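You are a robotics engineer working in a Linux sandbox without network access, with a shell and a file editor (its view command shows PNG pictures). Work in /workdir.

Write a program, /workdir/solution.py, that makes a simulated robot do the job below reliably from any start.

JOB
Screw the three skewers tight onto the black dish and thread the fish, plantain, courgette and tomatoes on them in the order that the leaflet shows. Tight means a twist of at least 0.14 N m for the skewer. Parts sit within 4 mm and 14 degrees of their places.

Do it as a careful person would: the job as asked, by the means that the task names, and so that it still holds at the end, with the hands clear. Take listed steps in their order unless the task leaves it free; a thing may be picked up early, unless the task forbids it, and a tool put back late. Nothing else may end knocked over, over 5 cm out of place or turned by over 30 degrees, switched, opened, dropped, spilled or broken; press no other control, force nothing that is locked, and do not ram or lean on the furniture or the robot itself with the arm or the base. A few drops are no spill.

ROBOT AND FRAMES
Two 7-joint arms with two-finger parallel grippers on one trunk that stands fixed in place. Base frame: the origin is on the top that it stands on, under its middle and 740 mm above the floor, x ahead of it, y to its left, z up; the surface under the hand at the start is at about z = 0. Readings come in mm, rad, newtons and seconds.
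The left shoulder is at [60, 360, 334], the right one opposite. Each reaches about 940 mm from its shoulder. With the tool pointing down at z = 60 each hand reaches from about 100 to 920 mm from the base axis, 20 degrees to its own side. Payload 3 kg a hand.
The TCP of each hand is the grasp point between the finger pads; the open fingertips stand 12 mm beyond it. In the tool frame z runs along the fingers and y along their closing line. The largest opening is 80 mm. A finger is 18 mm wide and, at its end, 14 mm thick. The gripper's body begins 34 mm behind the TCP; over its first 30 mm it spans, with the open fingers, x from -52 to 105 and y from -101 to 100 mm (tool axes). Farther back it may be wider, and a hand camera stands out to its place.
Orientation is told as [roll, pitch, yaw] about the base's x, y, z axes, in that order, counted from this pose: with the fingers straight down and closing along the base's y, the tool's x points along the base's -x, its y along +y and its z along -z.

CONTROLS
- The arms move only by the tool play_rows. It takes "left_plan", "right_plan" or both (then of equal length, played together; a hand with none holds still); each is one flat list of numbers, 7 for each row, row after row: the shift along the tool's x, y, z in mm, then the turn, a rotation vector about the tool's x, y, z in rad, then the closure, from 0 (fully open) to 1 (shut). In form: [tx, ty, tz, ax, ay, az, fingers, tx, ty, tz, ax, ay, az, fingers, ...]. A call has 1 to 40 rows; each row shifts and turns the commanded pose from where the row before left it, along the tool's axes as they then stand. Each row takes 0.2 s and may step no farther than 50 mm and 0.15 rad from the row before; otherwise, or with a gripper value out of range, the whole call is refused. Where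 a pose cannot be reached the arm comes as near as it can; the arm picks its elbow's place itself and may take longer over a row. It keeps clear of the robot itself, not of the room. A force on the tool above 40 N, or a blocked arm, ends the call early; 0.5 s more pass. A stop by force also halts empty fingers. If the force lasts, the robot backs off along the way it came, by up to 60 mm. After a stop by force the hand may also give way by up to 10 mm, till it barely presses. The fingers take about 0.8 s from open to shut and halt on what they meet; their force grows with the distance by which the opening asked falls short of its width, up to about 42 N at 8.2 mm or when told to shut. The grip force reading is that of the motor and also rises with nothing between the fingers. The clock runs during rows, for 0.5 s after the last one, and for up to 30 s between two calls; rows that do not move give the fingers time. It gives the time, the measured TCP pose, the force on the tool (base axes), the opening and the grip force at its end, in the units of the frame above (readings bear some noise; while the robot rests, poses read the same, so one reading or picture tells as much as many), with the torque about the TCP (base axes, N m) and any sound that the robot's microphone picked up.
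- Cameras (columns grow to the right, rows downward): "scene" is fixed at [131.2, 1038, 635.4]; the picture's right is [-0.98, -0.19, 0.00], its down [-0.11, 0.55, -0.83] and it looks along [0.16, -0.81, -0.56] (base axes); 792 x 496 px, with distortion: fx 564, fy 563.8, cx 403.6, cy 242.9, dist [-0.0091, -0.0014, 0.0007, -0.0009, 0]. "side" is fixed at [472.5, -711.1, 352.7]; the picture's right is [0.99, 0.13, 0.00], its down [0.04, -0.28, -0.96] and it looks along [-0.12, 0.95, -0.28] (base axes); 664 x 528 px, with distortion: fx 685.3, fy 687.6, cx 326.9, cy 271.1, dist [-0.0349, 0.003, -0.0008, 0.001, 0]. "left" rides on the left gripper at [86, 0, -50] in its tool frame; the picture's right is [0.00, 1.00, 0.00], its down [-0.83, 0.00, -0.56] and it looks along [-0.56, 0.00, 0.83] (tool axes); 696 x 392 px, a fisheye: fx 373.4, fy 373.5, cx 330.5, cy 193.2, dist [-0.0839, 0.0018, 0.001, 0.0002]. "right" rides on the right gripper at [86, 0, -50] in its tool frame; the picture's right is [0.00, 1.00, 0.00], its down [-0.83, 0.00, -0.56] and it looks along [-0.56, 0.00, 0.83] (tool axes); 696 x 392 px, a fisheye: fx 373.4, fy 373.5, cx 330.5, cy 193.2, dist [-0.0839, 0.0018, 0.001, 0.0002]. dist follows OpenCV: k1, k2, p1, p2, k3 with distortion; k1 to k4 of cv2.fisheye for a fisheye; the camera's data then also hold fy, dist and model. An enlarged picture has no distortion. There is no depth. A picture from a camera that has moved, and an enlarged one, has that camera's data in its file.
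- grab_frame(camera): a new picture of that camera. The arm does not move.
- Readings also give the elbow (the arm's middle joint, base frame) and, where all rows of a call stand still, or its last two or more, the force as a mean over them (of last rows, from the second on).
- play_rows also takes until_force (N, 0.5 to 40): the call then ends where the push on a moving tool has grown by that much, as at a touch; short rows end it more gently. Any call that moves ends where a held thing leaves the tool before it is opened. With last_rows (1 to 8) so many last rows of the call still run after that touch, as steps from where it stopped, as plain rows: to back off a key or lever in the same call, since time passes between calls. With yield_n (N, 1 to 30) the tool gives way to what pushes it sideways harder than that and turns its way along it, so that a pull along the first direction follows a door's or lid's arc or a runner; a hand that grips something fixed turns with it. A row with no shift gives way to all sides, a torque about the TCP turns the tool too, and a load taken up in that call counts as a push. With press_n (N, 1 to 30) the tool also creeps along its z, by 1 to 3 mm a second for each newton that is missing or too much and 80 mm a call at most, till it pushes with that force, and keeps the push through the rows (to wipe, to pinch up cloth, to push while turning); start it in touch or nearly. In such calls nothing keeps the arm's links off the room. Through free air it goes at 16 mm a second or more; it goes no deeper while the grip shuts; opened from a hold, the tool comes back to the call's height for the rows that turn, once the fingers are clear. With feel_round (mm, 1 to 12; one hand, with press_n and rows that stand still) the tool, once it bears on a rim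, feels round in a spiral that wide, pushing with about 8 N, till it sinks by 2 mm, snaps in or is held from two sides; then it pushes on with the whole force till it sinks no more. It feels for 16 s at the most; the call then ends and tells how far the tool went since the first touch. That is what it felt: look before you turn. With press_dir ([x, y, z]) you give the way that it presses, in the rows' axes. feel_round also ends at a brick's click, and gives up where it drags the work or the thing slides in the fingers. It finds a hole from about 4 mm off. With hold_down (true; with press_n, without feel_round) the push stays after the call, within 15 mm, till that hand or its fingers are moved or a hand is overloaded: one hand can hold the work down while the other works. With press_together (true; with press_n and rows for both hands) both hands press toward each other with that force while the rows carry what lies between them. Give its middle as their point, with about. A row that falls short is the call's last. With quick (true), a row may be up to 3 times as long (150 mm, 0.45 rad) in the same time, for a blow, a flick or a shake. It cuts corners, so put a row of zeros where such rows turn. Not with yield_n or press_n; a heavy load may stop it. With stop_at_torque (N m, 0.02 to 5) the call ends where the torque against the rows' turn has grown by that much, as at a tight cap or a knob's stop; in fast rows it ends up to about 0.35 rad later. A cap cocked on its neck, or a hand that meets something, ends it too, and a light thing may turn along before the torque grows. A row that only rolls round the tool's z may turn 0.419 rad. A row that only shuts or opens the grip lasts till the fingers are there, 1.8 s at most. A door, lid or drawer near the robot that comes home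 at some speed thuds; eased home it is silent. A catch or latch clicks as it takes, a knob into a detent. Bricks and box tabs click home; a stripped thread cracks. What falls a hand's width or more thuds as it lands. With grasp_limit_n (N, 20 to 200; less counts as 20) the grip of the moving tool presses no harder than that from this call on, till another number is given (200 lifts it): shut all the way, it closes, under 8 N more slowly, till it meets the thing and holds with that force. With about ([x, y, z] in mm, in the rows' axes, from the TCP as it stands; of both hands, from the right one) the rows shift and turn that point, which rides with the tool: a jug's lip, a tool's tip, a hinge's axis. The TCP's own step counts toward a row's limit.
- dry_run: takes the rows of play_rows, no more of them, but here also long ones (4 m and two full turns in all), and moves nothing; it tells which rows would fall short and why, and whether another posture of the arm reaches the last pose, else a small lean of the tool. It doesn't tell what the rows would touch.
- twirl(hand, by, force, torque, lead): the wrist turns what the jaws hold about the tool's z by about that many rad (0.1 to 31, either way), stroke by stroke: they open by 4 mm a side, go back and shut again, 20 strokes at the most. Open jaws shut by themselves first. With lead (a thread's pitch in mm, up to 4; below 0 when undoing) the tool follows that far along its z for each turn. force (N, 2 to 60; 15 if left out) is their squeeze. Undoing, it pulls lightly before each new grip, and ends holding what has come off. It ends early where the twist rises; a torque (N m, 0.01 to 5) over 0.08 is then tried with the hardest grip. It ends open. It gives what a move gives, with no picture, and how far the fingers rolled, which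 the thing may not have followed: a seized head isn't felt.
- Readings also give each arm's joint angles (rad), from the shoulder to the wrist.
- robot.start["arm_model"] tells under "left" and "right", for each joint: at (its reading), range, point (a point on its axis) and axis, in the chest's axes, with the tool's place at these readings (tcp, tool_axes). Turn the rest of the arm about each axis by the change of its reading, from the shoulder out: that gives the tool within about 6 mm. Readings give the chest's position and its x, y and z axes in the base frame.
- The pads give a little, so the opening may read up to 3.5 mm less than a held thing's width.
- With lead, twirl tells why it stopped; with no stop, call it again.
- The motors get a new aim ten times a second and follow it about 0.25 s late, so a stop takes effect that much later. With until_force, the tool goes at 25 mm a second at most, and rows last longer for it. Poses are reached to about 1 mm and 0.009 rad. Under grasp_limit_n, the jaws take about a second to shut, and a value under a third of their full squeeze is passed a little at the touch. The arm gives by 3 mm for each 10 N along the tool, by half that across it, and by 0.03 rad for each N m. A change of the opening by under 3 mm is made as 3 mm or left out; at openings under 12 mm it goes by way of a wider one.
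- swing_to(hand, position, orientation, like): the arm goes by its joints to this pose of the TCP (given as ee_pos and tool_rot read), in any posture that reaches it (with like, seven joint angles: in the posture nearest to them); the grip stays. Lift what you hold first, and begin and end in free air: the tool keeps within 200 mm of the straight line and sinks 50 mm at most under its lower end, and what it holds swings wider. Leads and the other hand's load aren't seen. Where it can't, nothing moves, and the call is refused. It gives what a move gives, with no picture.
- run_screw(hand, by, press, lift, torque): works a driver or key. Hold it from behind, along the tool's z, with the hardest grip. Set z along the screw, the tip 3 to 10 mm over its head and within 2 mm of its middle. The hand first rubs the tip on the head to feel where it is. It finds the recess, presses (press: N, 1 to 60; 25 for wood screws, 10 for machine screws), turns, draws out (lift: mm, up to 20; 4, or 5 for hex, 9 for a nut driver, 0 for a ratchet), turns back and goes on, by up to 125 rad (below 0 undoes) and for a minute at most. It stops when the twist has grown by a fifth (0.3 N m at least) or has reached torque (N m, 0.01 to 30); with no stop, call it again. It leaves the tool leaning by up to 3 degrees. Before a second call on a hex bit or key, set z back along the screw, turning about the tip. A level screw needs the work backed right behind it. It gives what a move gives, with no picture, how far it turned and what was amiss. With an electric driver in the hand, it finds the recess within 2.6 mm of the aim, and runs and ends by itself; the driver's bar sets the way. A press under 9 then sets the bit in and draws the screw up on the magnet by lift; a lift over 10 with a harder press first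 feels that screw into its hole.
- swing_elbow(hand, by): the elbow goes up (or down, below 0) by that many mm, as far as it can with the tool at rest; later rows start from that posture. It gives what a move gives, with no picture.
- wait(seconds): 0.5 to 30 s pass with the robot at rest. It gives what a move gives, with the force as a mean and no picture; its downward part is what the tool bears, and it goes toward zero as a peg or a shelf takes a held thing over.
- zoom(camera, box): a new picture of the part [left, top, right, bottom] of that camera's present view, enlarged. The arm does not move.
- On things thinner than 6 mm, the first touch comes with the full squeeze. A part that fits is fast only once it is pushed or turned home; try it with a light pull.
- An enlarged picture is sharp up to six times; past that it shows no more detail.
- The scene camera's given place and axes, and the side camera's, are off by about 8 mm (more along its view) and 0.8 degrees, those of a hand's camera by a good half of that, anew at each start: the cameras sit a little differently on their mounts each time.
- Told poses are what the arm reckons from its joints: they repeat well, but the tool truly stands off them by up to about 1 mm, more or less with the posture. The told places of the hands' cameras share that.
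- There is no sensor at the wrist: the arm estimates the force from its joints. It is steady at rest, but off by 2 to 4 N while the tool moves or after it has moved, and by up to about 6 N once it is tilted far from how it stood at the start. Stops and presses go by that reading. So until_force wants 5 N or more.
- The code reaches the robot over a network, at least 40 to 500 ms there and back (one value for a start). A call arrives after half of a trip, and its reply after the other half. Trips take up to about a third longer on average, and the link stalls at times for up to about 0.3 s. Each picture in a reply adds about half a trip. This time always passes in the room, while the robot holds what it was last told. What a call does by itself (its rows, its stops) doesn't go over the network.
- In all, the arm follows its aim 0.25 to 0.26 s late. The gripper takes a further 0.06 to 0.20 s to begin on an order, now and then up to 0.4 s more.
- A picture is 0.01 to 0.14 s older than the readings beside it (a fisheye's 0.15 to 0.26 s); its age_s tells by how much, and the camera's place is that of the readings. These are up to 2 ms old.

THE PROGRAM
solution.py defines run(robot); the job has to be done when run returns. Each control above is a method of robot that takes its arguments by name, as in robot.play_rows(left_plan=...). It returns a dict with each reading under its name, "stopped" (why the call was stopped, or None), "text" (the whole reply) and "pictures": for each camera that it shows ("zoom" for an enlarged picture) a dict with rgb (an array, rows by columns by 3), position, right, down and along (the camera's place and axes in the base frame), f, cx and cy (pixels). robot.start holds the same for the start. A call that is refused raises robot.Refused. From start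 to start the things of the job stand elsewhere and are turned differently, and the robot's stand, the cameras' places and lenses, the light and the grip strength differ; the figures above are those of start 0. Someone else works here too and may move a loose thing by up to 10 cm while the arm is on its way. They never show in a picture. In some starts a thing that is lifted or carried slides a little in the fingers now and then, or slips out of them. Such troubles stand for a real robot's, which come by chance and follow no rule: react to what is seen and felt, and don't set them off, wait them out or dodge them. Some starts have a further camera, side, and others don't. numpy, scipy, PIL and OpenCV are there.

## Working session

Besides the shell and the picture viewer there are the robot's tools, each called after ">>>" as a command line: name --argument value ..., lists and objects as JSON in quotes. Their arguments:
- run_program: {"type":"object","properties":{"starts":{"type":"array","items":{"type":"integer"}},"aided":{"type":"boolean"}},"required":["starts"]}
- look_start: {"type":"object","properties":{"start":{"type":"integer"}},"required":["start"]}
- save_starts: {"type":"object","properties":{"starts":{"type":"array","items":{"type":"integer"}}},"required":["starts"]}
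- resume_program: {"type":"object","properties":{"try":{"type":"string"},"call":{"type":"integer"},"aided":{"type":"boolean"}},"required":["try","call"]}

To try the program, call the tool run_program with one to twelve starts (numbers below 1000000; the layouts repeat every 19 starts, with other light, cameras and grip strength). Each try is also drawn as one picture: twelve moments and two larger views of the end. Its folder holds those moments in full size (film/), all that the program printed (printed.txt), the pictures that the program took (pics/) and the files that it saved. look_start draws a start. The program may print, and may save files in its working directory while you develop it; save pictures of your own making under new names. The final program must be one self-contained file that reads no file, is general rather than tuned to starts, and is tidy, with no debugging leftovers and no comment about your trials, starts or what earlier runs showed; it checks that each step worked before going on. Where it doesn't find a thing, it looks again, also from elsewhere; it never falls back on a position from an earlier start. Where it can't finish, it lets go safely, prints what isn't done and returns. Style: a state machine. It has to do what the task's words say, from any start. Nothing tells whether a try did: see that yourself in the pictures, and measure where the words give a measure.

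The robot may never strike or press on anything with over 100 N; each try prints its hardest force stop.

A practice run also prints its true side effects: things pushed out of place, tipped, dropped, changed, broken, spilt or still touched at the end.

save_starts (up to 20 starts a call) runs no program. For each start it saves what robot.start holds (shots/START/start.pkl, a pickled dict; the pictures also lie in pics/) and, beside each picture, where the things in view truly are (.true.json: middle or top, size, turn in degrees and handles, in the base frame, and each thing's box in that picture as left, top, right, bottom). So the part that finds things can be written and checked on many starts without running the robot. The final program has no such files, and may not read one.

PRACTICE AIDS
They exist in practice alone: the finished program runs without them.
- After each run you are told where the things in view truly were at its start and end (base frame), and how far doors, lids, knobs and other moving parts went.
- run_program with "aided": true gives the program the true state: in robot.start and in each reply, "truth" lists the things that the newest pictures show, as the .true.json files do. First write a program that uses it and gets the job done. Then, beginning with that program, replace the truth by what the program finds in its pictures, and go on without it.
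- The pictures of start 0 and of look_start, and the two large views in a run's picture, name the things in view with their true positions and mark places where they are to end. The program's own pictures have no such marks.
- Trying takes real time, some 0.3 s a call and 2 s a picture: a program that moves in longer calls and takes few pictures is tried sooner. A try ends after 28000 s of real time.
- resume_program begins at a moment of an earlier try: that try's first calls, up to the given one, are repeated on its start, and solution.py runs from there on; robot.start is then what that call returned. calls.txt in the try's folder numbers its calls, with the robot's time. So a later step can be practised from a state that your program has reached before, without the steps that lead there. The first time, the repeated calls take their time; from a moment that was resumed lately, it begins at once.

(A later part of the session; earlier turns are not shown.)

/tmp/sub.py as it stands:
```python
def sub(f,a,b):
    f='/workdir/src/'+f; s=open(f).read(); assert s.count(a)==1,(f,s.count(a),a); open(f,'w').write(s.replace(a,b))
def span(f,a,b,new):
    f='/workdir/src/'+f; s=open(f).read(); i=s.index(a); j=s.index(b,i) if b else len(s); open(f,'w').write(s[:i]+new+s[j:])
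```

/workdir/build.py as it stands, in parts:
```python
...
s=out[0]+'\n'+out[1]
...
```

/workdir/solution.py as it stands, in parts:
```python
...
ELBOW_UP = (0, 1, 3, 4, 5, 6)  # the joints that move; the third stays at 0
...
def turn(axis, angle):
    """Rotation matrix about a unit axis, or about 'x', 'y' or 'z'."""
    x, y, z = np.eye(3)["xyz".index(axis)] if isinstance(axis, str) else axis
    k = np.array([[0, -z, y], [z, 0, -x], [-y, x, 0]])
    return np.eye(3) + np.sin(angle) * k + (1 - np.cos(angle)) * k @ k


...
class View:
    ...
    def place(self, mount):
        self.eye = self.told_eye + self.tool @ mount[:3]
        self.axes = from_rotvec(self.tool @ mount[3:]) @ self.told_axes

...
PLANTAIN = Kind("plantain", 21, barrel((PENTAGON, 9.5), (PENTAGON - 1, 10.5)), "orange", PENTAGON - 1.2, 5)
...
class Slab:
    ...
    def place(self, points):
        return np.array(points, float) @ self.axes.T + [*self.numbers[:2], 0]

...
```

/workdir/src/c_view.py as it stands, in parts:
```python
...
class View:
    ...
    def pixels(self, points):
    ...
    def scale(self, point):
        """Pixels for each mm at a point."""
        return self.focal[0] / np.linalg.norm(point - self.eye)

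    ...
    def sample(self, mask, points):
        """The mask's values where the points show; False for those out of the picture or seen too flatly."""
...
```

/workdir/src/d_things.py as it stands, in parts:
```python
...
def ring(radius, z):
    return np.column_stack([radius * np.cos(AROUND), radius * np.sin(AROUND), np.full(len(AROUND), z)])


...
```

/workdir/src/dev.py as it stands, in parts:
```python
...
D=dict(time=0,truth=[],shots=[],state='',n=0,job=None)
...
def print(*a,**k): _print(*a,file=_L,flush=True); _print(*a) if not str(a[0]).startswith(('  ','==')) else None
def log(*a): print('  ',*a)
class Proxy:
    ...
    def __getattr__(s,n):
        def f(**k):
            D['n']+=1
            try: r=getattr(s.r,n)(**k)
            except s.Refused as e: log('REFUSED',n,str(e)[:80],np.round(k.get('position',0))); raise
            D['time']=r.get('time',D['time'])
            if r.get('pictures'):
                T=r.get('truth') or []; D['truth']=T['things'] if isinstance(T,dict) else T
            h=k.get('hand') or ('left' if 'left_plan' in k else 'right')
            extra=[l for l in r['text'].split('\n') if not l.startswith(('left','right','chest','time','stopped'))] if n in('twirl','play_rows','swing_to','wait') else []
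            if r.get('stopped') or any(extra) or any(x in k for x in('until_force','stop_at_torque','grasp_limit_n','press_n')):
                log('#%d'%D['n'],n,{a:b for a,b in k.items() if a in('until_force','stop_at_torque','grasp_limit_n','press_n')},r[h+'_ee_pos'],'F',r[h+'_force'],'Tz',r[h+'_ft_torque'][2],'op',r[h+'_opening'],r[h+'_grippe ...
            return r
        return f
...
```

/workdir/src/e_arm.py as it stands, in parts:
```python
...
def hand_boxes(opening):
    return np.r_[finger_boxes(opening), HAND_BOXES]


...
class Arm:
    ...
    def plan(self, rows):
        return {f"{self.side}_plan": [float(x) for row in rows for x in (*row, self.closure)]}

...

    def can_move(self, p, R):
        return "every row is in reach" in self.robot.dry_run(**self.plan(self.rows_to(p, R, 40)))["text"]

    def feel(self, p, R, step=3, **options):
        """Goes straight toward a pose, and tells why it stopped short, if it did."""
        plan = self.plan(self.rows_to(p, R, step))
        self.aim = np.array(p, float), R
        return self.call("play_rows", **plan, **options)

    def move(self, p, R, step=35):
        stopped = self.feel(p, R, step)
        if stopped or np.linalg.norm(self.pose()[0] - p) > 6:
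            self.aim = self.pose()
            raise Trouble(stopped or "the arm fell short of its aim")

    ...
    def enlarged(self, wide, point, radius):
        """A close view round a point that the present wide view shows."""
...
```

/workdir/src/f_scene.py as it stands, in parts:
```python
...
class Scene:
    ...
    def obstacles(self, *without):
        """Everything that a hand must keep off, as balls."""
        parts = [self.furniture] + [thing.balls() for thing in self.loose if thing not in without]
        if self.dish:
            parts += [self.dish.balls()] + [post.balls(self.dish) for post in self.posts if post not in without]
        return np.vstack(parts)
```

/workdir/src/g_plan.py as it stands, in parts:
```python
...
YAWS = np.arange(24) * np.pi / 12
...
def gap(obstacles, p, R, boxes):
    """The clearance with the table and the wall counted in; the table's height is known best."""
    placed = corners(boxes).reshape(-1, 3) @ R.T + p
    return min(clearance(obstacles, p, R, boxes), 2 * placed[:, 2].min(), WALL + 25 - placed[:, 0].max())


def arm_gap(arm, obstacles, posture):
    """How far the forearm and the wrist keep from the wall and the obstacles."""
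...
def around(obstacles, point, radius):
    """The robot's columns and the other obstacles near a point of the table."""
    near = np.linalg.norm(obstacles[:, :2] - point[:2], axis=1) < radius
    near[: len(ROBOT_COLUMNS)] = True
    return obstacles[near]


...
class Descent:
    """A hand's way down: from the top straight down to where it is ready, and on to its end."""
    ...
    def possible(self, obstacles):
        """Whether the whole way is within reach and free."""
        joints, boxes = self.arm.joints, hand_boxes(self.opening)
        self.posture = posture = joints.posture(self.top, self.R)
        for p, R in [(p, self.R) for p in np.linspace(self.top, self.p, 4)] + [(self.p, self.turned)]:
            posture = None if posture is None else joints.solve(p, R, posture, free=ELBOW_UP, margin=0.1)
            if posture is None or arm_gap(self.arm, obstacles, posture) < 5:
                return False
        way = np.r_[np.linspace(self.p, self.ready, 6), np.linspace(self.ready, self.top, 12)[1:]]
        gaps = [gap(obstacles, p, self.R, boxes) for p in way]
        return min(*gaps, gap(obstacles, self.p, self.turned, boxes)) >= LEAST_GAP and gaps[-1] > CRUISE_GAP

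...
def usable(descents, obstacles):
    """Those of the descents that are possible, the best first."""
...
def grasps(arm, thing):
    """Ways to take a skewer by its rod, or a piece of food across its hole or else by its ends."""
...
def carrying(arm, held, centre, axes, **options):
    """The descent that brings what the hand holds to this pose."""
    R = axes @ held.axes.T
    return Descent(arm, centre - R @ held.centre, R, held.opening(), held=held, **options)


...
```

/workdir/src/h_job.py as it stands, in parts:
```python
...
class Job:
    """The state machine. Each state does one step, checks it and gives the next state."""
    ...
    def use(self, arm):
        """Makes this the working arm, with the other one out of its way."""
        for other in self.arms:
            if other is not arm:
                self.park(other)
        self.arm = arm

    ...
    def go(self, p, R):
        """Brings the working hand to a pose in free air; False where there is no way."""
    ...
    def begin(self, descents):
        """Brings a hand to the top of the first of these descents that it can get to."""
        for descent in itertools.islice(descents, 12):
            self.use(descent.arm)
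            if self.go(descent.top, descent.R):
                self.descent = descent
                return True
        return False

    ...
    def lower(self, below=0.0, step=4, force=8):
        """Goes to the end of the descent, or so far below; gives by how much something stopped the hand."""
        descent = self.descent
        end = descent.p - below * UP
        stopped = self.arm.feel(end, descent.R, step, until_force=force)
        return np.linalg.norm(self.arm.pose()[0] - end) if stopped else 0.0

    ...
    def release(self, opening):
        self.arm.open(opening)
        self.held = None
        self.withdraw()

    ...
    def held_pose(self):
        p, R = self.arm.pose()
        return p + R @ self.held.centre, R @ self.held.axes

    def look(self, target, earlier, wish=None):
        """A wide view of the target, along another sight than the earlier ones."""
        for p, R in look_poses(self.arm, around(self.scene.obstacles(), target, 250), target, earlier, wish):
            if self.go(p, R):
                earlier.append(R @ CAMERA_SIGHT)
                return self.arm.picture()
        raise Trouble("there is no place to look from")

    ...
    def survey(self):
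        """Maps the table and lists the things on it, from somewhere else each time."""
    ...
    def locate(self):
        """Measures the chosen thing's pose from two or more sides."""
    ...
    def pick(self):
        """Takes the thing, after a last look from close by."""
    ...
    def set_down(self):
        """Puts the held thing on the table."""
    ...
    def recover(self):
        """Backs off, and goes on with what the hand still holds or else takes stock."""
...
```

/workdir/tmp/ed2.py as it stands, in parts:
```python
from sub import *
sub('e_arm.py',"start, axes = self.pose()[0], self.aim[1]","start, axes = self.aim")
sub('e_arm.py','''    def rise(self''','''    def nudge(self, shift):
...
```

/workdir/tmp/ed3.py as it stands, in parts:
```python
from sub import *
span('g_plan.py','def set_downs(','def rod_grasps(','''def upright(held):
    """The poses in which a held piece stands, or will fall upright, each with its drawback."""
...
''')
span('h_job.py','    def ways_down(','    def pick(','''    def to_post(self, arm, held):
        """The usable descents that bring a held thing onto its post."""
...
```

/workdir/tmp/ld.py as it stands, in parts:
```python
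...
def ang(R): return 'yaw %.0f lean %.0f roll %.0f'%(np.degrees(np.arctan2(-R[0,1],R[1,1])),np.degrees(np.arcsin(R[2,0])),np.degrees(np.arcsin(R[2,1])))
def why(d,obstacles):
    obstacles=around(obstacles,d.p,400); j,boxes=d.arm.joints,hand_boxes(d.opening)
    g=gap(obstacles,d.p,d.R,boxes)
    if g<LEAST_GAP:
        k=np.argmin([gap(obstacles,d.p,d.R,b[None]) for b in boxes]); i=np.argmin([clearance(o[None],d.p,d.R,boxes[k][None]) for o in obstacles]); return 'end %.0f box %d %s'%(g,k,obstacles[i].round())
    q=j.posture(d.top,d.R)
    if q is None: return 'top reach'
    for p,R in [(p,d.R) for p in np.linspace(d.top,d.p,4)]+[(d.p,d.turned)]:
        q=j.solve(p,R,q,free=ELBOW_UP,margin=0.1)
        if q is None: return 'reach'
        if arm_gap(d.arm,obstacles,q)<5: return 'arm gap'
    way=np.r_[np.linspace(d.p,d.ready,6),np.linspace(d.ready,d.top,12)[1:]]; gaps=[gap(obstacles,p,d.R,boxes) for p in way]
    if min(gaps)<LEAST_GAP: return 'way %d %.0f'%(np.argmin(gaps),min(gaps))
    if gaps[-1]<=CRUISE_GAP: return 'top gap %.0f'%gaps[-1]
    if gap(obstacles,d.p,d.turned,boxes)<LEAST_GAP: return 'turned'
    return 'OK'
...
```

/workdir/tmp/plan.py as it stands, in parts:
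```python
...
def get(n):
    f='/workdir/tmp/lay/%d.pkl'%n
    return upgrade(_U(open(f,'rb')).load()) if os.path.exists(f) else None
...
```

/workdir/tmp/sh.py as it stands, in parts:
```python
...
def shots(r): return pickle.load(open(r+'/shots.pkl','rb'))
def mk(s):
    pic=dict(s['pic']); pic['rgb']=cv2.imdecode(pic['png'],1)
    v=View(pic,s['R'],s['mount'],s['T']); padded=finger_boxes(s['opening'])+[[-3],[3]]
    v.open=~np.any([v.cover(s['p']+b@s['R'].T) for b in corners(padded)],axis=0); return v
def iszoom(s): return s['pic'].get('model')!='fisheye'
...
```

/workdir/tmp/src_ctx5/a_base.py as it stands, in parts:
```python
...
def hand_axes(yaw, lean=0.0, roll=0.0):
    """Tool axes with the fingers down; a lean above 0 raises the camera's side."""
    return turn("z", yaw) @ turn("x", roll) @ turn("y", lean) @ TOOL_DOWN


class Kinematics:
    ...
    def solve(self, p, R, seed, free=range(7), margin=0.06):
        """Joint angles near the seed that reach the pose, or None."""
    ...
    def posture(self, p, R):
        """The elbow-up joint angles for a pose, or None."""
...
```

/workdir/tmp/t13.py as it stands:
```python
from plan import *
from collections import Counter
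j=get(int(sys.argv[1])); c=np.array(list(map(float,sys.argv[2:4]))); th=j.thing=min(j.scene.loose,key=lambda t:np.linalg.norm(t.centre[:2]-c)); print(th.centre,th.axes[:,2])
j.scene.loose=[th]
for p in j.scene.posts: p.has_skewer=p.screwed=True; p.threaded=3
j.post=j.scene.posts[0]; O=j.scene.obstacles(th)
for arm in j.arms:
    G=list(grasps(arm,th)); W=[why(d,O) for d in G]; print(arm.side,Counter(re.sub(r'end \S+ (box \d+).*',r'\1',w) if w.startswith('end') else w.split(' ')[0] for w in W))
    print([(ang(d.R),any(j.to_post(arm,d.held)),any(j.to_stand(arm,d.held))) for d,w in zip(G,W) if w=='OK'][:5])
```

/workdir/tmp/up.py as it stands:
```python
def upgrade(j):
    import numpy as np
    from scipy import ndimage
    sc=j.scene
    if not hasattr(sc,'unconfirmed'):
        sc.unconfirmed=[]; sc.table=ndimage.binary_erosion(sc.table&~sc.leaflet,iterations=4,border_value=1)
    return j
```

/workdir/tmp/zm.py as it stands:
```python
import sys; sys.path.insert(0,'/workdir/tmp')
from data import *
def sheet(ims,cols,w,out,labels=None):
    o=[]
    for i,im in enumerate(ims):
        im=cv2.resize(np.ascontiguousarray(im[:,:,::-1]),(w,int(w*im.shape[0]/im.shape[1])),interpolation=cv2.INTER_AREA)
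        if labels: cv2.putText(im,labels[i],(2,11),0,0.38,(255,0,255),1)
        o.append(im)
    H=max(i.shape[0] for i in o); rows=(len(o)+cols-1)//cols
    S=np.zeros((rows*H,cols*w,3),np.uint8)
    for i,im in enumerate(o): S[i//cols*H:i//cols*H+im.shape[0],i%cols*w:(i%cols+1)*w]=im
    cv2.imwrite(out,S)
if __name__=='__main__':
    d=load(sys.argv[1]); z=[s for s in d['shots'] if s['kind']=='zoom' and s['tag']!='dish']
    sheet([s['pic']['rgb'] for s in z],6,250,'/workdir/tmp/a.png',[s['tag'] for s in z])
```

View /workdir/tmp/a.png

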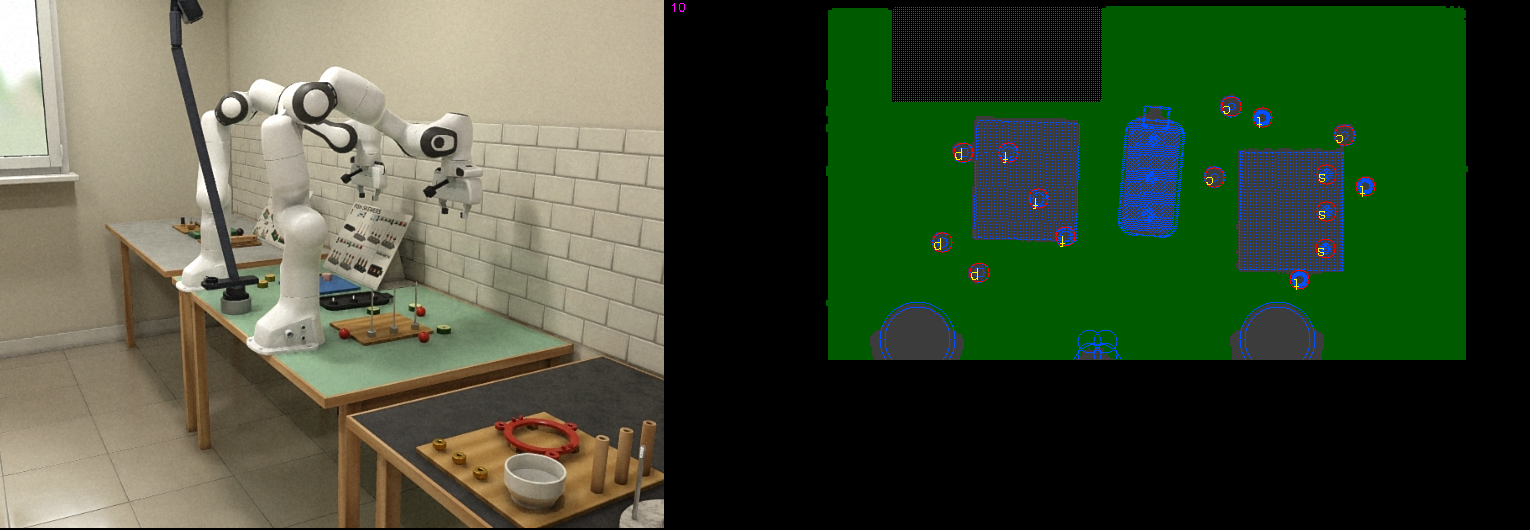

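```bash
cd /workdir/tmp && export OMP_NUM_THREADS=1 && python - <<'E'
from plan import *
j=get(10); th=min(j.scene.loose,key=lambda t:np.linalg.norm(t.centre[:2]-[181,-404])); j.scene.loose=[th]; O=j.scene.obstacles(th)
for arm in j.arms:
    for d in grasps(arm,th):
        w=why(d,O)
        if not w.startswith('end'):
            print(arm.side,ang(d.R),d.p.round(),w,[None if q is None else q.round(2) for q in [arm.joints.posture(p,d.R) for p in (d.top,d.ready,d.p)]])
for arm in j.arms:
  for yaw in (-15,-5,0,5,175,180,185):
    for lean in (-20,-10,-5,0,5,35,40,45,50):
      for roll in (-20,0,20):
        R=hand_axes(np.radians(yaw),np.radians(lean),np.radians(roll)); d=Descent(arm,th.centre+[0,0,4],R,47,back=-45*R[:,2]); w=why(d,O)
        if not w.startswith('end'): print(arm.side,yaw,lean,roll,w)
E
```

```text
left yaw 167 lean -15 roll 0 [ 181. -404.   20.] top reach [None, None, None]
left yaw -178 lean -15 roll 0 [ 181. -404.   16.] top reach [None, array([ 1.35,  1.15,  0.  ,  0.95,  0.29,  1.11, -1.89]), array([ 1.36,  1.23,  0.  ,  0.91,  0.3 ,  1.07, -1.89])]
left yaw -178 lean -15 roll 0 [ 181. -404.   18.] top reach [None, array([ 1.35,  1.15,  0.  ,  0.95,  0.29,  1.11, -1.89]), array([ 1.36,  1.23,  0.  ,  0.91,  0.3 ,  1.07, -1.89])]
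left yaw -178 lean -15 roll 0 [ 181. -404.   20.] top reach [None, array([ 1.35,  1.14,  0.  ,  0.95,  0.29,  1.12, -1.89]), array([ 1.36,  1.22,  0.  ,  0.91,  0.3 ,  1.07, -1.89])]
left yaw -13 lean 45 roll -0 [ 181. -404.   18.] top reach [None, None, None]
left yaw -13 lean 45 roll -0 [ 181. -404.   20.] top reach [None, None, None]
left yaw 2 lean 45 roll -0 [ 181. -404.   18.] top reach [None, None, None]
left yaw 2 lean 45 roll -0 [ 181. -404.   20.] top reach [None, None, None]
right yaw 167 lean -15 roll 0 [ 181. -404.   20.] top reach [None, None, None]
right yaw -178 lean -15 roll 0 [ 181. -404.   16.] top reach [None, None, None]
right yaw -178 lean -15 roll 0 [ 181. -404.   18.] top reach [None, None, None]
right yaw -178 lean -15 roll 0 [ 181. -404.   20.] top reach [None, None, None]
right yaw -13 lean 45 roll -0 [ 181. -404.   18.] reach [array([-0.27, -0.54,  0.  ,  2.87, -0.04,  1.6 , -0.04]), array([-0.28,  0.15,  0.  ,  2.91, -0.06,  0.87, -0.01]), None]
right yaw -13 lean 45 roll -0 [ 181. -404.   20.] reach [array([-0.27, -0.54,  0.  ,  2.87, -0.04,  1.6 , -0.04]), array([-0.28,  0.14,  0.  ,  2.91, -0.06,  0.88, -0.01]), None]
right yaw 2 lean 45 roll -0 [ 181. -404.   18.] reach [array([-0.12, -0.56,  0.  ,  2.89, -0.11,  1.6 , -0.12]), None, None]
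right yaw 2 lean 45 roll -0 [ 181. -404.   20.] reach [array([-0.12, -0.56,  0.  ,  2.89, -0.11,  1.6 , -0.12]), None, None]
left -5 40 0 top reach
left -5 45 0 top reach
left 0 40 0 top reach
left 0 45 0 top reach
left 5 40 0 top reach
left 5 45 0 top reach
left 175 -10 0 top reach
left 175 -5 0 top gap 7
left 180 -10 0 top gap 15
left 180 -5 0 way 14 0
left 185 -10 0 top gap 11
left 185 -5 0 way 14 -3
right -5 40 0 top reach
right -5 45 0 reach
right 0 40 0 top reach
right 0 45 0 reach
right 5 40 0 top reach
right 5 45 0 reach
right 175 -10 0 top reach
right 175 -5 0 top reach
right 180 -10 0 top reach
right 180 -5 0 top reach
right 185 -10 0 top reach
right 185 -5 0 top reach
```

```bash
cd /workdir/tmp && export OMP_NUM_THREADS=1 && cat > ed.py <<'E'
from sub import *
sub('g_plan.py','free=ELBOW_UP, margin=0.1)','free=ELBOW_UP, margin=0.05)')
sub('h_job.py','''            if self.go(descent.top, descent.R):
''','''            if self.go(descent.top, descent.R) and descent.arm.can_pass([descent.ready, descent.p]):
''')
span('e_arm.py','    def can_move(','    def feel','''    def can_pass(self, places):
        """Whether the robot reckons that the hand, turned as it is, gets to these places in turn."""
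        p, R = self.aim
        rows = [np.r_[step @ R, 0, 0, 0] for step in np.diff([p, *places], axis=0)]
        return "every row is in reach" in self.robot.dry_run(**self.plan(rows))["text"]

''')
sub('dev.py',"if n in('twirl','play_rows','swing_to','wait') else []","if n in('twirl','play_rows','swing_to','wait') else []\n            if n=='dry_run':\n                if 'every row is in reach' not in r['text']: log('DRY',r['text'][:300])\n                return r")
E
python ed.py && python plan.py 10 && cat > e7.py <<'E'
def choose(s):
    s.post=s.scene.posts[1]
    if abs(s.scene.boards[0].numbers[0]-318)<5:
        s.thing=min(s.scene.loose,key=lambda t:np.linalg.norm(t.centre[:2]-[181,-404]))
        try: s.use(s.arms[1]); s.locate(); s.pick(); s.set_down()
        except Trouble as e: print('tomato',e); s.recover()
    wood=s.scene.boards[0]
    for k,t in enumerate(sorted([t for t in s.scene.loose if t.kind is PLANTAIN],key=lambda t:t.centre[1])[:2]):
        s.thing=t
        try:
            s.use(s.arms[int(t.centre[1]<100)]); s.locate(); s.pick(); O=s.scene.obstacles(t)
            L=np.array([x.centre[:2] for x in s.scene.loose]); P=[wood.place([x,y,0])[:2] for x in range(-90,91,15) for y in range(-75,76,15)]
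            for spot in sorted(P,key=lambda p:-min(90,np.linalg.norm(L-p,axis=1).min())+abs(p[1])/20)[:30:3]:
                ds=[carrying(s.arm,s.held,np.r_[spot,23.5],turn('z',y)) for y in YAWS]
                if s.begin(usable(ds,O)): break
            s.arm.move(s.descent.ready,s.descent.R); s.lower(below=2,force=6); t.centre=s.held_pose()[0]; s.release(60)
            D['state']='wood'; sights=[]
            for _ in range(3): s.arm.enlarged(s.look(t.centre,sights),t.centre,45)
        except Trouble as e: print('plantain',e); s.recover()
    s.surveys=0; s.survey()
    return s.finish
Job.choose=choose; Job.report=lambda s:None
E
cd .. && python build.py dev && cat tmp/e7.py >> solution.py
```

```text
10 sR99 sR99 sR99 pR cR fR fR tR cR tR cR pL fL pL tRX[ 181. -404.] tRX[ 181. -404.] STUCK 10s
1901 lines
```

>>> run_program --starts '[10,14,33]' --aided true

```text
start 10: the program crashed; ended at 123 s after 75 calls; force stops 0; side effects: none; picture: runs/035_start10/film.png
truly, at the start (base frame, mm): skewer dish middle [395.0, -107.0, 15.0], turned -5.0 degrees; plantain slice middle [433.0, 270.0, 11.0], turned -128.0 degrees; fish chunk middle [267.0, 65.0, 25.0], turned 20.0 degrees; courgette slice middle [384.0, -233.0, 9.0], turned -13.0 degrees; cherry tomato middle [180.0, -404.0, 14.0], turned -114.0 degrees; courgette slice middle [469.0, -494.0, 9.0], turned 125.0 degrees; cherry tomato middle [503.0, -328.0, 14.0], turned 168.0 degrees; plantain slice middle [254.0, 312.0, 11.0], turned -109.0 degrees; fish chunk middle [433.0, 179.0, 25.0], turned -146.0 degrees; fish chunk middle [343.0, 120.0, 25.0], turned 11.0 degrees; courgette slice middle [525.0, -266.0, 9.0], turned -112.0 degrees; cherry tomato middle [367.0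, -535.0, 14.0], turned -133.0 degrees; plantain slice middle [193.0, 238.0, 11.0], turned -166.0 degrees; skewer middle [241.0, -455.0, 85.0], turned -90.0 degrees; skewer middle [316.0, -456.0, 85.0], turned -90.0 degrees; skewer middle [391.0, -456.0, 85.0], turned -90.0 degrees
truly, at the end (base frame, mm): skewer dish middle [395.0, -107.0, 15.0], turned -5.0 degrees; plantain slice middle [433.0, 270.0, 11.0], turned -128.0 degrees; fish chunk middle [267.0, 65.0, 25.0], turned 20.0 degrees; courgette slice middle [384.0, -233.0, 9.0], turned -13.0 degrees; cherry tomato middle [180.0, -404.0, 14.0], turned -114.0 degrees; courgette slice middle [469.0, -494.0, 9.0], turned 125.0 degrees; cherry tomato middle [503.0, -328.0, 14.0], turned 168.0 degrees; plantain slice middle [254.0, 312.0, 11.0], turned -109.0 degrees; fish chunk middle [433.0, 179.0, 25.0], turned -146.0 degrees; fish chunk middle [343.0, 120.0, 25.0], turned 11.0 degrees; courgette slice middle [525.0, -266.0, 9.0], turned -112.0 degrees; cherry tomato middle [367.0, -535.0, 14.0], turned -133.0 degrees; plantain slice middle [193.0, 238.0, 11.0], turned -166.0 degrees; skewer middle [241.0, -455.0, 85.0], turned -90.0 degrees; skewer middle [316.0, -456.0, 85.0], turned -90.0 degrees; skewer middle [391.0, -456.0, 85.0], turned -90.0 degrees
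pick: there is no way to take this tomato
Traceback (most recent call last):
  File "solution.py", line 1899, in run
    D['job']=job; job.run(getattr(job,state))
                  ~~~~~~~^^^^^^^^^^^^^^^^^^^^
  File "solution.py", line 1248, in run
    state = state()
  File "solution.py", line 1905, in choose
    try: s.use(s.arms[1]); s.locate(); s.pick(); s.set_down()
                                                 ~~~~~~~~~~^^
  File "solution.py", line 1886, in g
    r=f(s)
  File "solution.py", line 1618, in set_down
    self.check_hold()
    ~~~~~~~~~~~~~~~^^
  File "solution.py", line 1565, in check_hold
    if not self.holds(self.held):
           ~~~~~~~~~~^^^^^^^^^^^
  File "solution.py", line 1322, in holds
    arm, breadth = self.arm, held.breadth()
                             ^^^^^^^^^^^^
AttributeError: 'NoneType' object has no attribute 'breadth'

start 14: the program ran to its end; ended at 257 s after 169 calls; force stops 0; side effects: none; picture: runs/035_start14/film.png
truly, at the start (base frame, mm): skewer dish middle [308.0, -52.0, 15.0], turned -73.0 degrees; plantain slice middle [189.0, 312.0, 11.0], turned 77.0 degrees; fish chunk middle [405.0, 272.0, 25.0], turned 7.0 degrees; courgette slice middle [191.0, -244.0, 9.0], turned 18.0 degrees; cherry tomato middle [353.0, -474.0, 14.0], turned 33.0 degrees; courgette slice middle [192.0, -427.0, 9.0], turned -162.0 degrees; cherry tomato middle [442.0, -6.0, 14.0], turned -52.0 degrees; plantain slice middle [496.0, 224.0, 16.0], turned -91.0 degrees; fish chunk middle [185.0, 137.0, 13.0], turned 109.0 degrees; fish chunk middle [328.0, 358.0, 13.0], turned -37.0 degrees; courgette slice middle [526.0, -19.0, 9.0], turned 120.0 degrees; cherry tomato middle [511.0, -343.0, 14.0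], turned 69.0 degrees; plantain slice middle [338.0, 189.0, 23.0], turned 134.0 degrees; skewer middle [280.0, -395.0, 85.0], turned -90.0 degrees; skewer middle [355.0, -395.0, 85.0], turned -90.0 degrees; skewer middle [430.0, -395.0, 85.0], turned -90.0 degrees
truly, at the end (base frame, mm): skewer dish middle [308.0, -52.0, 15.0], turned -73.0 degrees; plantain slice middle [189.0, 312.0, 11.0], turned 77.0 degrees; fish chunk middle [405.0, 272.0, 25.0], turned 7.0 degrees; courgette slice middle [191.0, -244.0, 9.0], turned 18.0 degrees; cherry tomato middle [353.0, -474.0, 14.0], turned 33.0 degrees; courgette slice middle [192.0, -427.0, 9.0], turned -162.0 degrees; cherry tomato middle [442.0, -6.0, 14.0], turned -52.0 degrees; plantain slice middle [400.0, -251.0, 23.0], turned -144.0 degrees; fish chunk middle [185.0, 137.0, 13.0], turned 109.0 degrees; fish chunk middle [328.0, 358.0, 13.0], turned -37.0 degrees; courgette slice middle [526.0, -19.0, 9.0], turned 120.0 degrees; cherry tomato middle [511.0, -343.0, 14.0], turned 69.0 degrees; plantain slice middle [295.0, -249.0, 23.0], turned 86.0 degrees; skewer middle [280.0, -395.0, 85.0], turned -90.0 degrees; skewer middle [355.0, -395.0, 85.0], turned -90.0 degrees; skewer middle [430.0, -395.0, 85.0], turned -90.0 degrees

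start 33: the program ran to its end; ended at 237 s after 167 calls; force stops 0; side effects: none; picture: runs/035_start33/film.png
truly, at the start (base frame, mm): skewer dish middle [308.0, -52.0, 15.0], turned -73.0 degrees; plantain slice middle [189.0, 312.0, 11.0], turned 77.0 degrees; fish chunk middle [405.0, 272.0, 25.0], turned 7.0 degrees; courgette slice middle [191.0, -244.0, 9.0], turned 18.0 degrees; cherry tomato middle [353.0, -474.0, 14.0], turned 33.0 degrees; courgette slice middle [192.0, -427.0, 9.0], turned -162.0 degrees; cherry tomato middle [442.0, -6.0, 14.0], turned -52.0 degrees; plantain slice middle [496.0, 224.0, 16.0], turned -91.0 degrees; fish chunk middle [185.0, 137.0, 13.0], turned 109.0 degrees; fish chunk middle [328.0, 358.0, 13.0], turned -37.0 degrees; courgette slice middle [526.0, -19.0, 9.0], turned 120.0 degrees; cherry tomato middle [511.0, -343.0, 14.0], turned 69.0 degrees; plantain slice middle [338.0, 189.0, 23.0], turned 134.0 degrees; skewer middle [280.0, -395.0, 85.0], turned -90.0 degrees; skewer middle [355.0, -395.0, 85.0], turned -90.0 degrees; skewer middle [430.0, -395.0, 85.0], turned -90.0 degrees
truly, at the end (base frame, mm): skewer dish middle [308.0, -52.0, 15.0], turned -73.0 degrees; plantain slice middle [189.0, 312.0, 11.0], turned 77.0 degrees; fish chunk middle [405.0, 272.0, 25.0], turned 7.0 degrees; courgette slice middle [191.0, -244.0, 9.0], turned 18.0 degrees; cherry tomato middle [353.0, -474.0, 14.0], turned 33.0 degrees; courgette slice middle [192.0, -427.0, 9.0], turned -162.0 degrees; cherry tomato middle [442.0, -6.0, 14.0], turned -52.0 degrees; plantain slice middle [356.0, -252.0, 23.0], turned -143.0 degrees; fish chunk middle [185.0, 137.0, 13.0], turned 109.0 degrees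; fish chunk middle [328.0, 358.0, 13.0], turned -37.0 degrees; courgette slice middle [526.0, -19.0, 9.0], turned 120.0 degrees; cherry tomato middle [511.0, -343.0, 14.0], turned 69.0 degrees; plantain slice middle [445.0, -250.0, 23.0], turned 102.0 degrees; skewer middle [280.0, -395.0, 85.0], turned -90.0 degrees; skewer middle [355.0, -395.0, 85.0], turned -90.0 degrees; skewer middle [430.0, -395.0, 85.0], turned -90.0 degrees
```

```bash
cd /workdir/tmp && export OMP_NUM_THREADS=1 && python - <<'E'
from plan import *
j=get(10); th=min(j.scene.loose,key=lambda t:np.linalg.norm(t.centre[:2]-[181,-404])); j.scene.loose=[th]; O=j.scene.obstacles(th)
arm=j.arms[1]; K=arm.joints; K.high=K.high+[0,0,0,.5,0,0,0]
for yaw in (-20,-13,0,10):
    for lean in (40,45,48,50,52,55):
        R=hand_axes(np.radians(yaw),np.radians(lean)); p=th.centre+[0,0,5]; q=K.posture(p,R)
        print(yaw,lean,None if q is None else q.round(2),'gap %.1f'%gap(O,p,R,hand_boxes(47)))
E
python sh.py 4 420 035_start14:wood:zoom 035_start33:wood:zoom
```

```text
-20 40 [-0.35  0.22  0.    3.02  0.    0.6  -0.  ] gap 0.3
-20 45 [-0.35  0.27  0.    2.96  0.    0.7  -0.  ] gap 0.5
-20 48 [-0.35  0.3   0.    2.92  0.    0.76 -0.  ] gap 0.5
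-20 50 [-0.35  0.32  0.    2.9   0.    0.8  -0.  ] gap -1.0
-20 52 [-0.35  0.34  0.    2.88  0.    0.84 -0.  ] gap -1.5
-20 55 [-0.35  0.37  0.    2.84  0.    0.89 -0.  ] gap -1.5
-13 40 [-0.31  0.22  0.    3.02 -0.1   0.6   0.01] gap 3.4
-13 45 [-0.3   0.27  0.    2.96 -0.08  0.7   0.01] gap 3.4
-13 48 [-0.3   0.3   0.    2.93 -0.08  0.76  0.01] gap 1.6
-13 50 [-0.3   0.32  0.    2.9  -0.07  0.8   0.01] gap -1.0
-13 52 [-0.29  0.34  0.    2.88 -0.07  0.84  0.01] gap -1.5
-13 55 [-0.29  0.37  0.    2.84 -0.07  0.89  0.01] gap -1.5
0 40 [-0.25  0.22  0.    3.02 -0.28  0.6   0.04] gap 3.6
0 45 [-0.22  0.27  0.    2.97 -0.25  0.7   0.03] gap 5.5
0 48 [-0.21  0.29  0.    2.93 -0.23  0.75  0.03] gap 1.9
0 50 [-0.2   0.31  0.    2.91 -0.22  0.79  0.02] gap -0.3
0 52 [-0.19  0.33  0.    2.89 -0.21  0.83  0.02] gap -1.5
0 55 [-0.18  0.37  0.    2.85 -0.2   0.89  0.02] gap -1.5
10 40 [-0.2   0.22  0.    3.03 -0.43  0.6   0.07] gap 4.4
10 45 [-0.16  0.27  0.    2.98 -0.38  0.69  0.05] gap 4.3
10 48 [-0.14  0.29  0.    2.94 -0.35  0.75  0.04] gap 1.6
10 50 [-0.13  0.31  0.    2.92 -0.33  0.79  0.04] gap -1.0
10 52 [-0.12  0.33  0.    2.9  -0.32  0.82  0.04] gap -1.5
10 55 [-0.11  0.37  0.    2.86 -0.3   0.88  0.03] gap -1.5
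```

View /workdir/tmp/a.png

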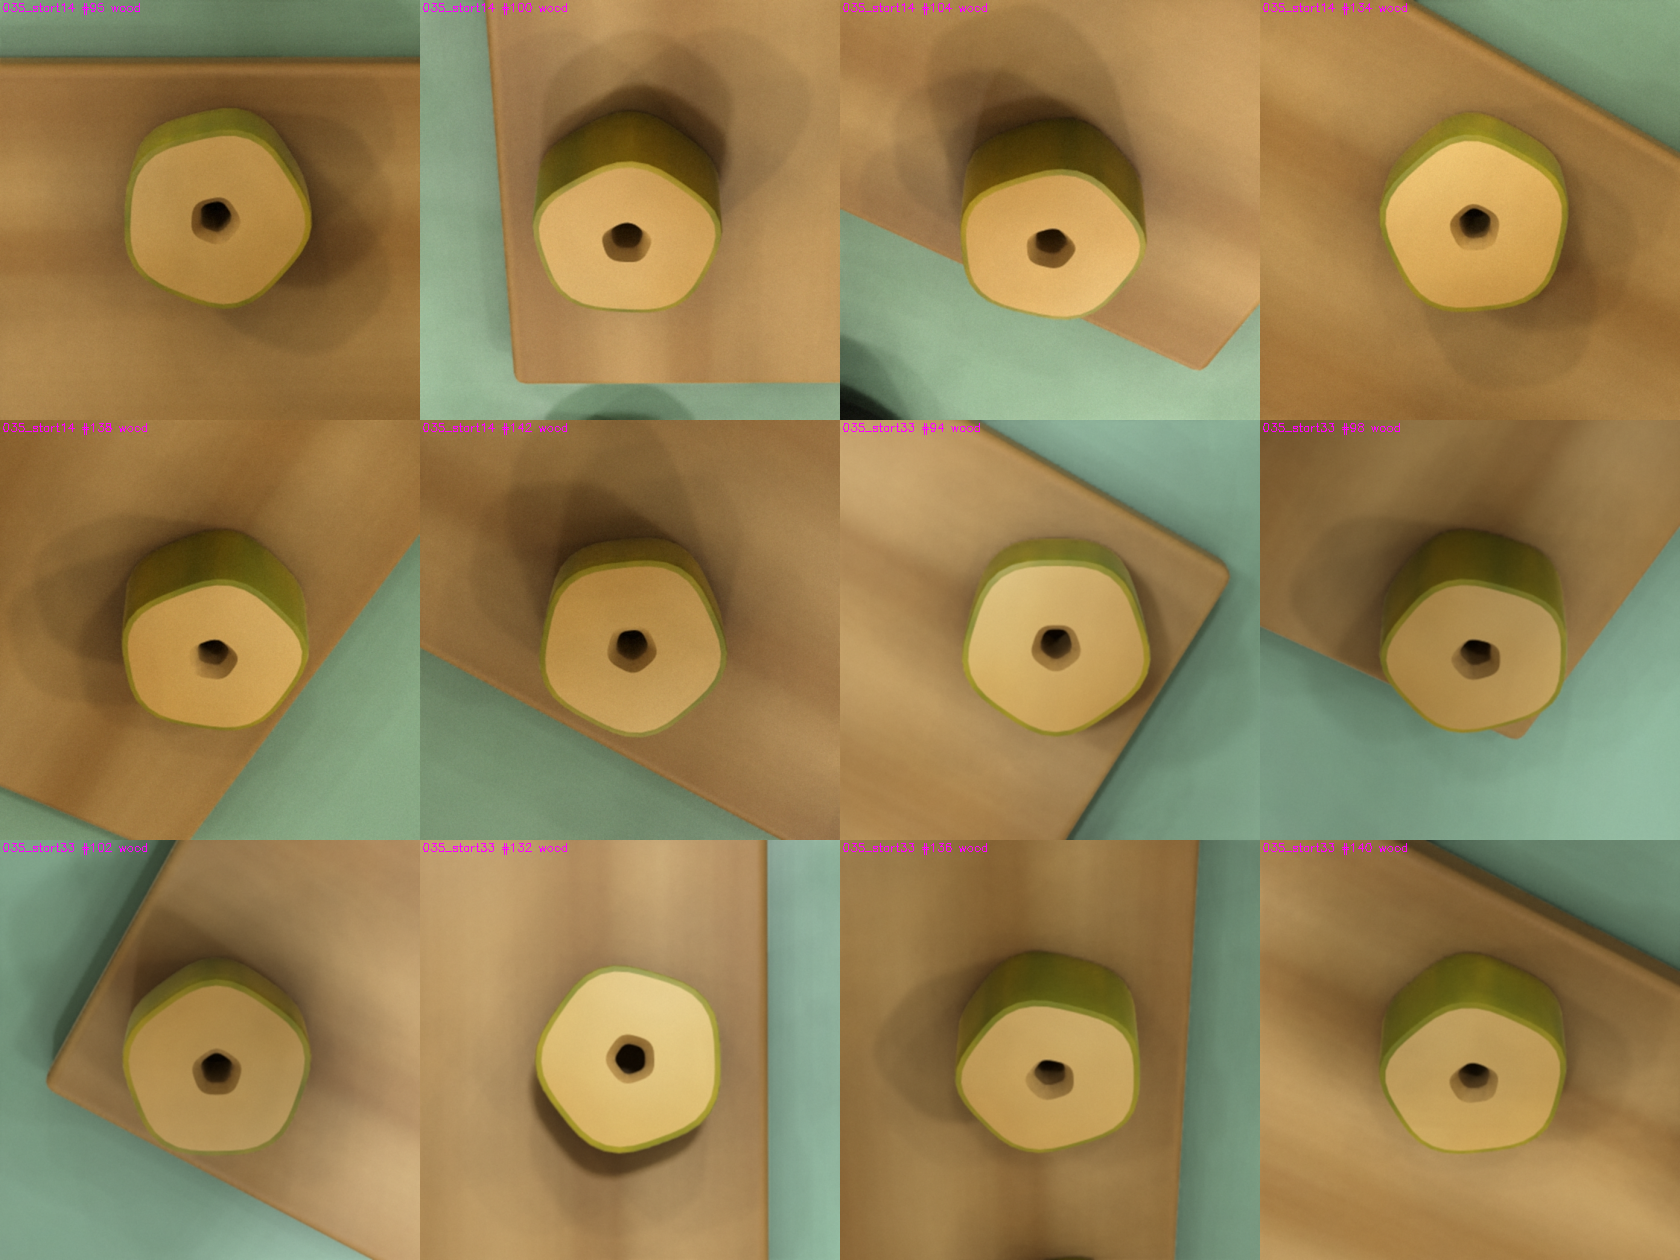

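```bash
cd /workdir/tmp && export OMP_NUM_THREADS=1 && sed -i 's/margin=0.1)/margin=0.05)/' ld.py && python t13.py 10 181 -404; python - <<'E'
from plan import *
j=get(10); th=min(j.scene.loose,key=lambda t:np.linalg.norm(t.centre[:2]-[181,-404])); j.scene.loose=[th]; O=j.scene.obstacles(th)
arm=j.arms[1]; K=arm.joints
for d in grasps(arm,th):
    w=why(d,O)
    if not w.startswith(('end','top reach')): 
        print(ang(d.R),d.p.round(),w)
        q=K.posture(d.top,d.R)
        for p in np.linspace(d.top,d.p,4):
            q=K.solve(p,d.R,q,free=ELBOW_UP,margin=0.0); print('   ',p.round(),q.round(2),arm_gap(arm,around(O,d.p,400),q))
E
```

```text
[ 180.77 -403.51   13.97] [-0.  0.  1.]
left Counter({'box 5': 262, 'box 9': 140, 'box 7': 50, 'box 0': 48, 'box 2': 46, 'box 6': 20, 'top': 8, 'box 4': 2})
[]
right Counter({'box 5': 262, 'box 9': 140, 'box 7': 50, 'box 0': 48, 'box 2': 46, 'box 6': 20, 'top': 4, 'reach': 4, 'box 4': 2})
[]
yaw -13 lean 45 roll -0 [ 181. -404.   18.] reach
    [ 212. -411.  235.] [-0.27 -0.54  0.    2.87 -0.04  1.6  -0.04] 125.0
    [ 201. -408.  163.] [-0.28 -0.36  0.    2.97 -0.04  1.32 -0.03] 125.0
    [ 191. -406.   90.] [-0.29 -0.08  0.    3.   -0.05  1.   -0.02] 125.0
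    [ 181. -404.   18.] [-0.3   0.27  0.    2.96 -0.09  0.7   0.01] 125.0
yaw -13 lean 45 roll -0 [ 181. -404.   20.] reach
    [ 212. -411.  235.] [-0.27 -0.54  0.    2.87 -0.04  1.6  -0.04] 125.0
    [ 201. -408.  163.] [-0.28 -0.36  0.    2.97 -0.04  1.32 -0.03] 125.0
    [ 191. -406.   92.] [-0.29 -0.08  0.    3.   -0.05  1.01 -0.02] 125.0
    [ 181. -404.   20.] [-0.3   0.26  0.    2.96 -0.09  0.7   0.01] 125.0
yaw 2 lean 45 roll -0 [ 181. -404.   18.] reach
    [ 213. -402.  235.] [-0.12 -0.56  0.    2.89 -0.11  1.6  -0.12] 125.0
    [ 202. -403.  163.] [-0.14 -0.38  0.    2.98 -0.13  1.32 -0.09] 125.0
    [ 191. -403.   90.] [-0.16 -0.09  0.    3.01 -0.17  1.   -0.05] 125.0
    [ 181. -404.   18.] [-0.21  0.27  0.    2.97 -0.28  0.69  0.04] 125.0
yaw 2 lean 45 roll -0 [ 181. -404.   20.] reach
    [ 213. -402.  235.] [-0.12 -0.56  0.    2.89 -0.11  1.6  -0.12] 125.0
    [ 202. -403.  163.] [-0.14 -0.38  0.    2.98 -0.13  1.32 -0.09] 125.0
    [ 191. -403.   92.] [-0.16 -0.09  0.    3.01 -0.17  1.   -0.05] 125.0
    [ 181. -404.   20.] [-0.21  0.26  0.    2.97 -0.27  0.7   0.03] 125.0
```

```bash
cd /workdir/tmp && export OMP_NUM_THREADS=1 && cat > ed.py <<'E'
from sub import *
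sub('g_plan.py','for p in np.linspace(self.top, self.p, 4)]','for p in (*np.linspace(self.top, self.ready, 3), self.p)]')
E
python ed.py; sed -i 's/for p in np.linspace(d.top,d.p,4)\]/for p in (*np.linspace(d.top,d.ready,3),d.p)]/' ld.py; python plan.py 10; cat > t25.py <<'E'
from sh import *
ims=[];lab=[]
for r in ('035_start14','035_start33'):
    S=shots('/workdir/runs/'+r); last=max(s['n'] for s in S if s['state']=='wood')
    for s in [s for s in S if not iszoom(s) and (s['state']=='wood' and s['n']>120 or s['n']>last)]+[s for s in S if s['state']=='wood' and iszoom(s)][1::2]:
        v=mk(s); T=[t for t in s['truth'] if 'plant' in t['name'] and t['centre'][1]<-200]
        if iszoom(s): T=[min(T,key=lambda t:np.linalg.norm(t['centre']-s['thing'][0]))]
        for t in T[:1]:
            c=np.array(t['centre'],float)
            if not v.sample(v.open,c+ring(20,0)).all(): continue
            colour=cv2.GaussianBlur(v.rgb.astype(np.float32),(0,0),0.8)/np.float32(s['T'])+0.02; light=colour.sum(2); red=(colour[...,0]-colour[...,1])/light; blue=colour[...,2]/light
            u=v.pixels(c)[0]; h=45*v.scale(c); M=np.float32([[120/h,0,120-u[0]*120/h],[0,120/h,120-u[1]*120/h]])
            w=lambda a:cv2.warpAffine(a,M,(240,240),flags=cv2.INTER_NEAREST)
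            cm=lambda a,lo,hi:cv2.applyColorMap(np.uint8(np.clip((w(a)-lo)/(hi-lo),0,1)*255),cv2.COLORMAP_JET)[...,::-1].copy()
            ims+=[w(v.rgb),cm(red,0.05,0.3),cm(red+blue,0.25,0.5)]; lab+=['%s %d %s'%(r[-2:],s['n'],s['state']),'','']
sheet(ims[:63],9,190,'/workdir/tmp/a.png',lab[:63])
E
python t25.py
```

```text
10 sR99 sR99 sR99 pR cR fR fR tR cR tR cR pL fL pL tR 8s
```

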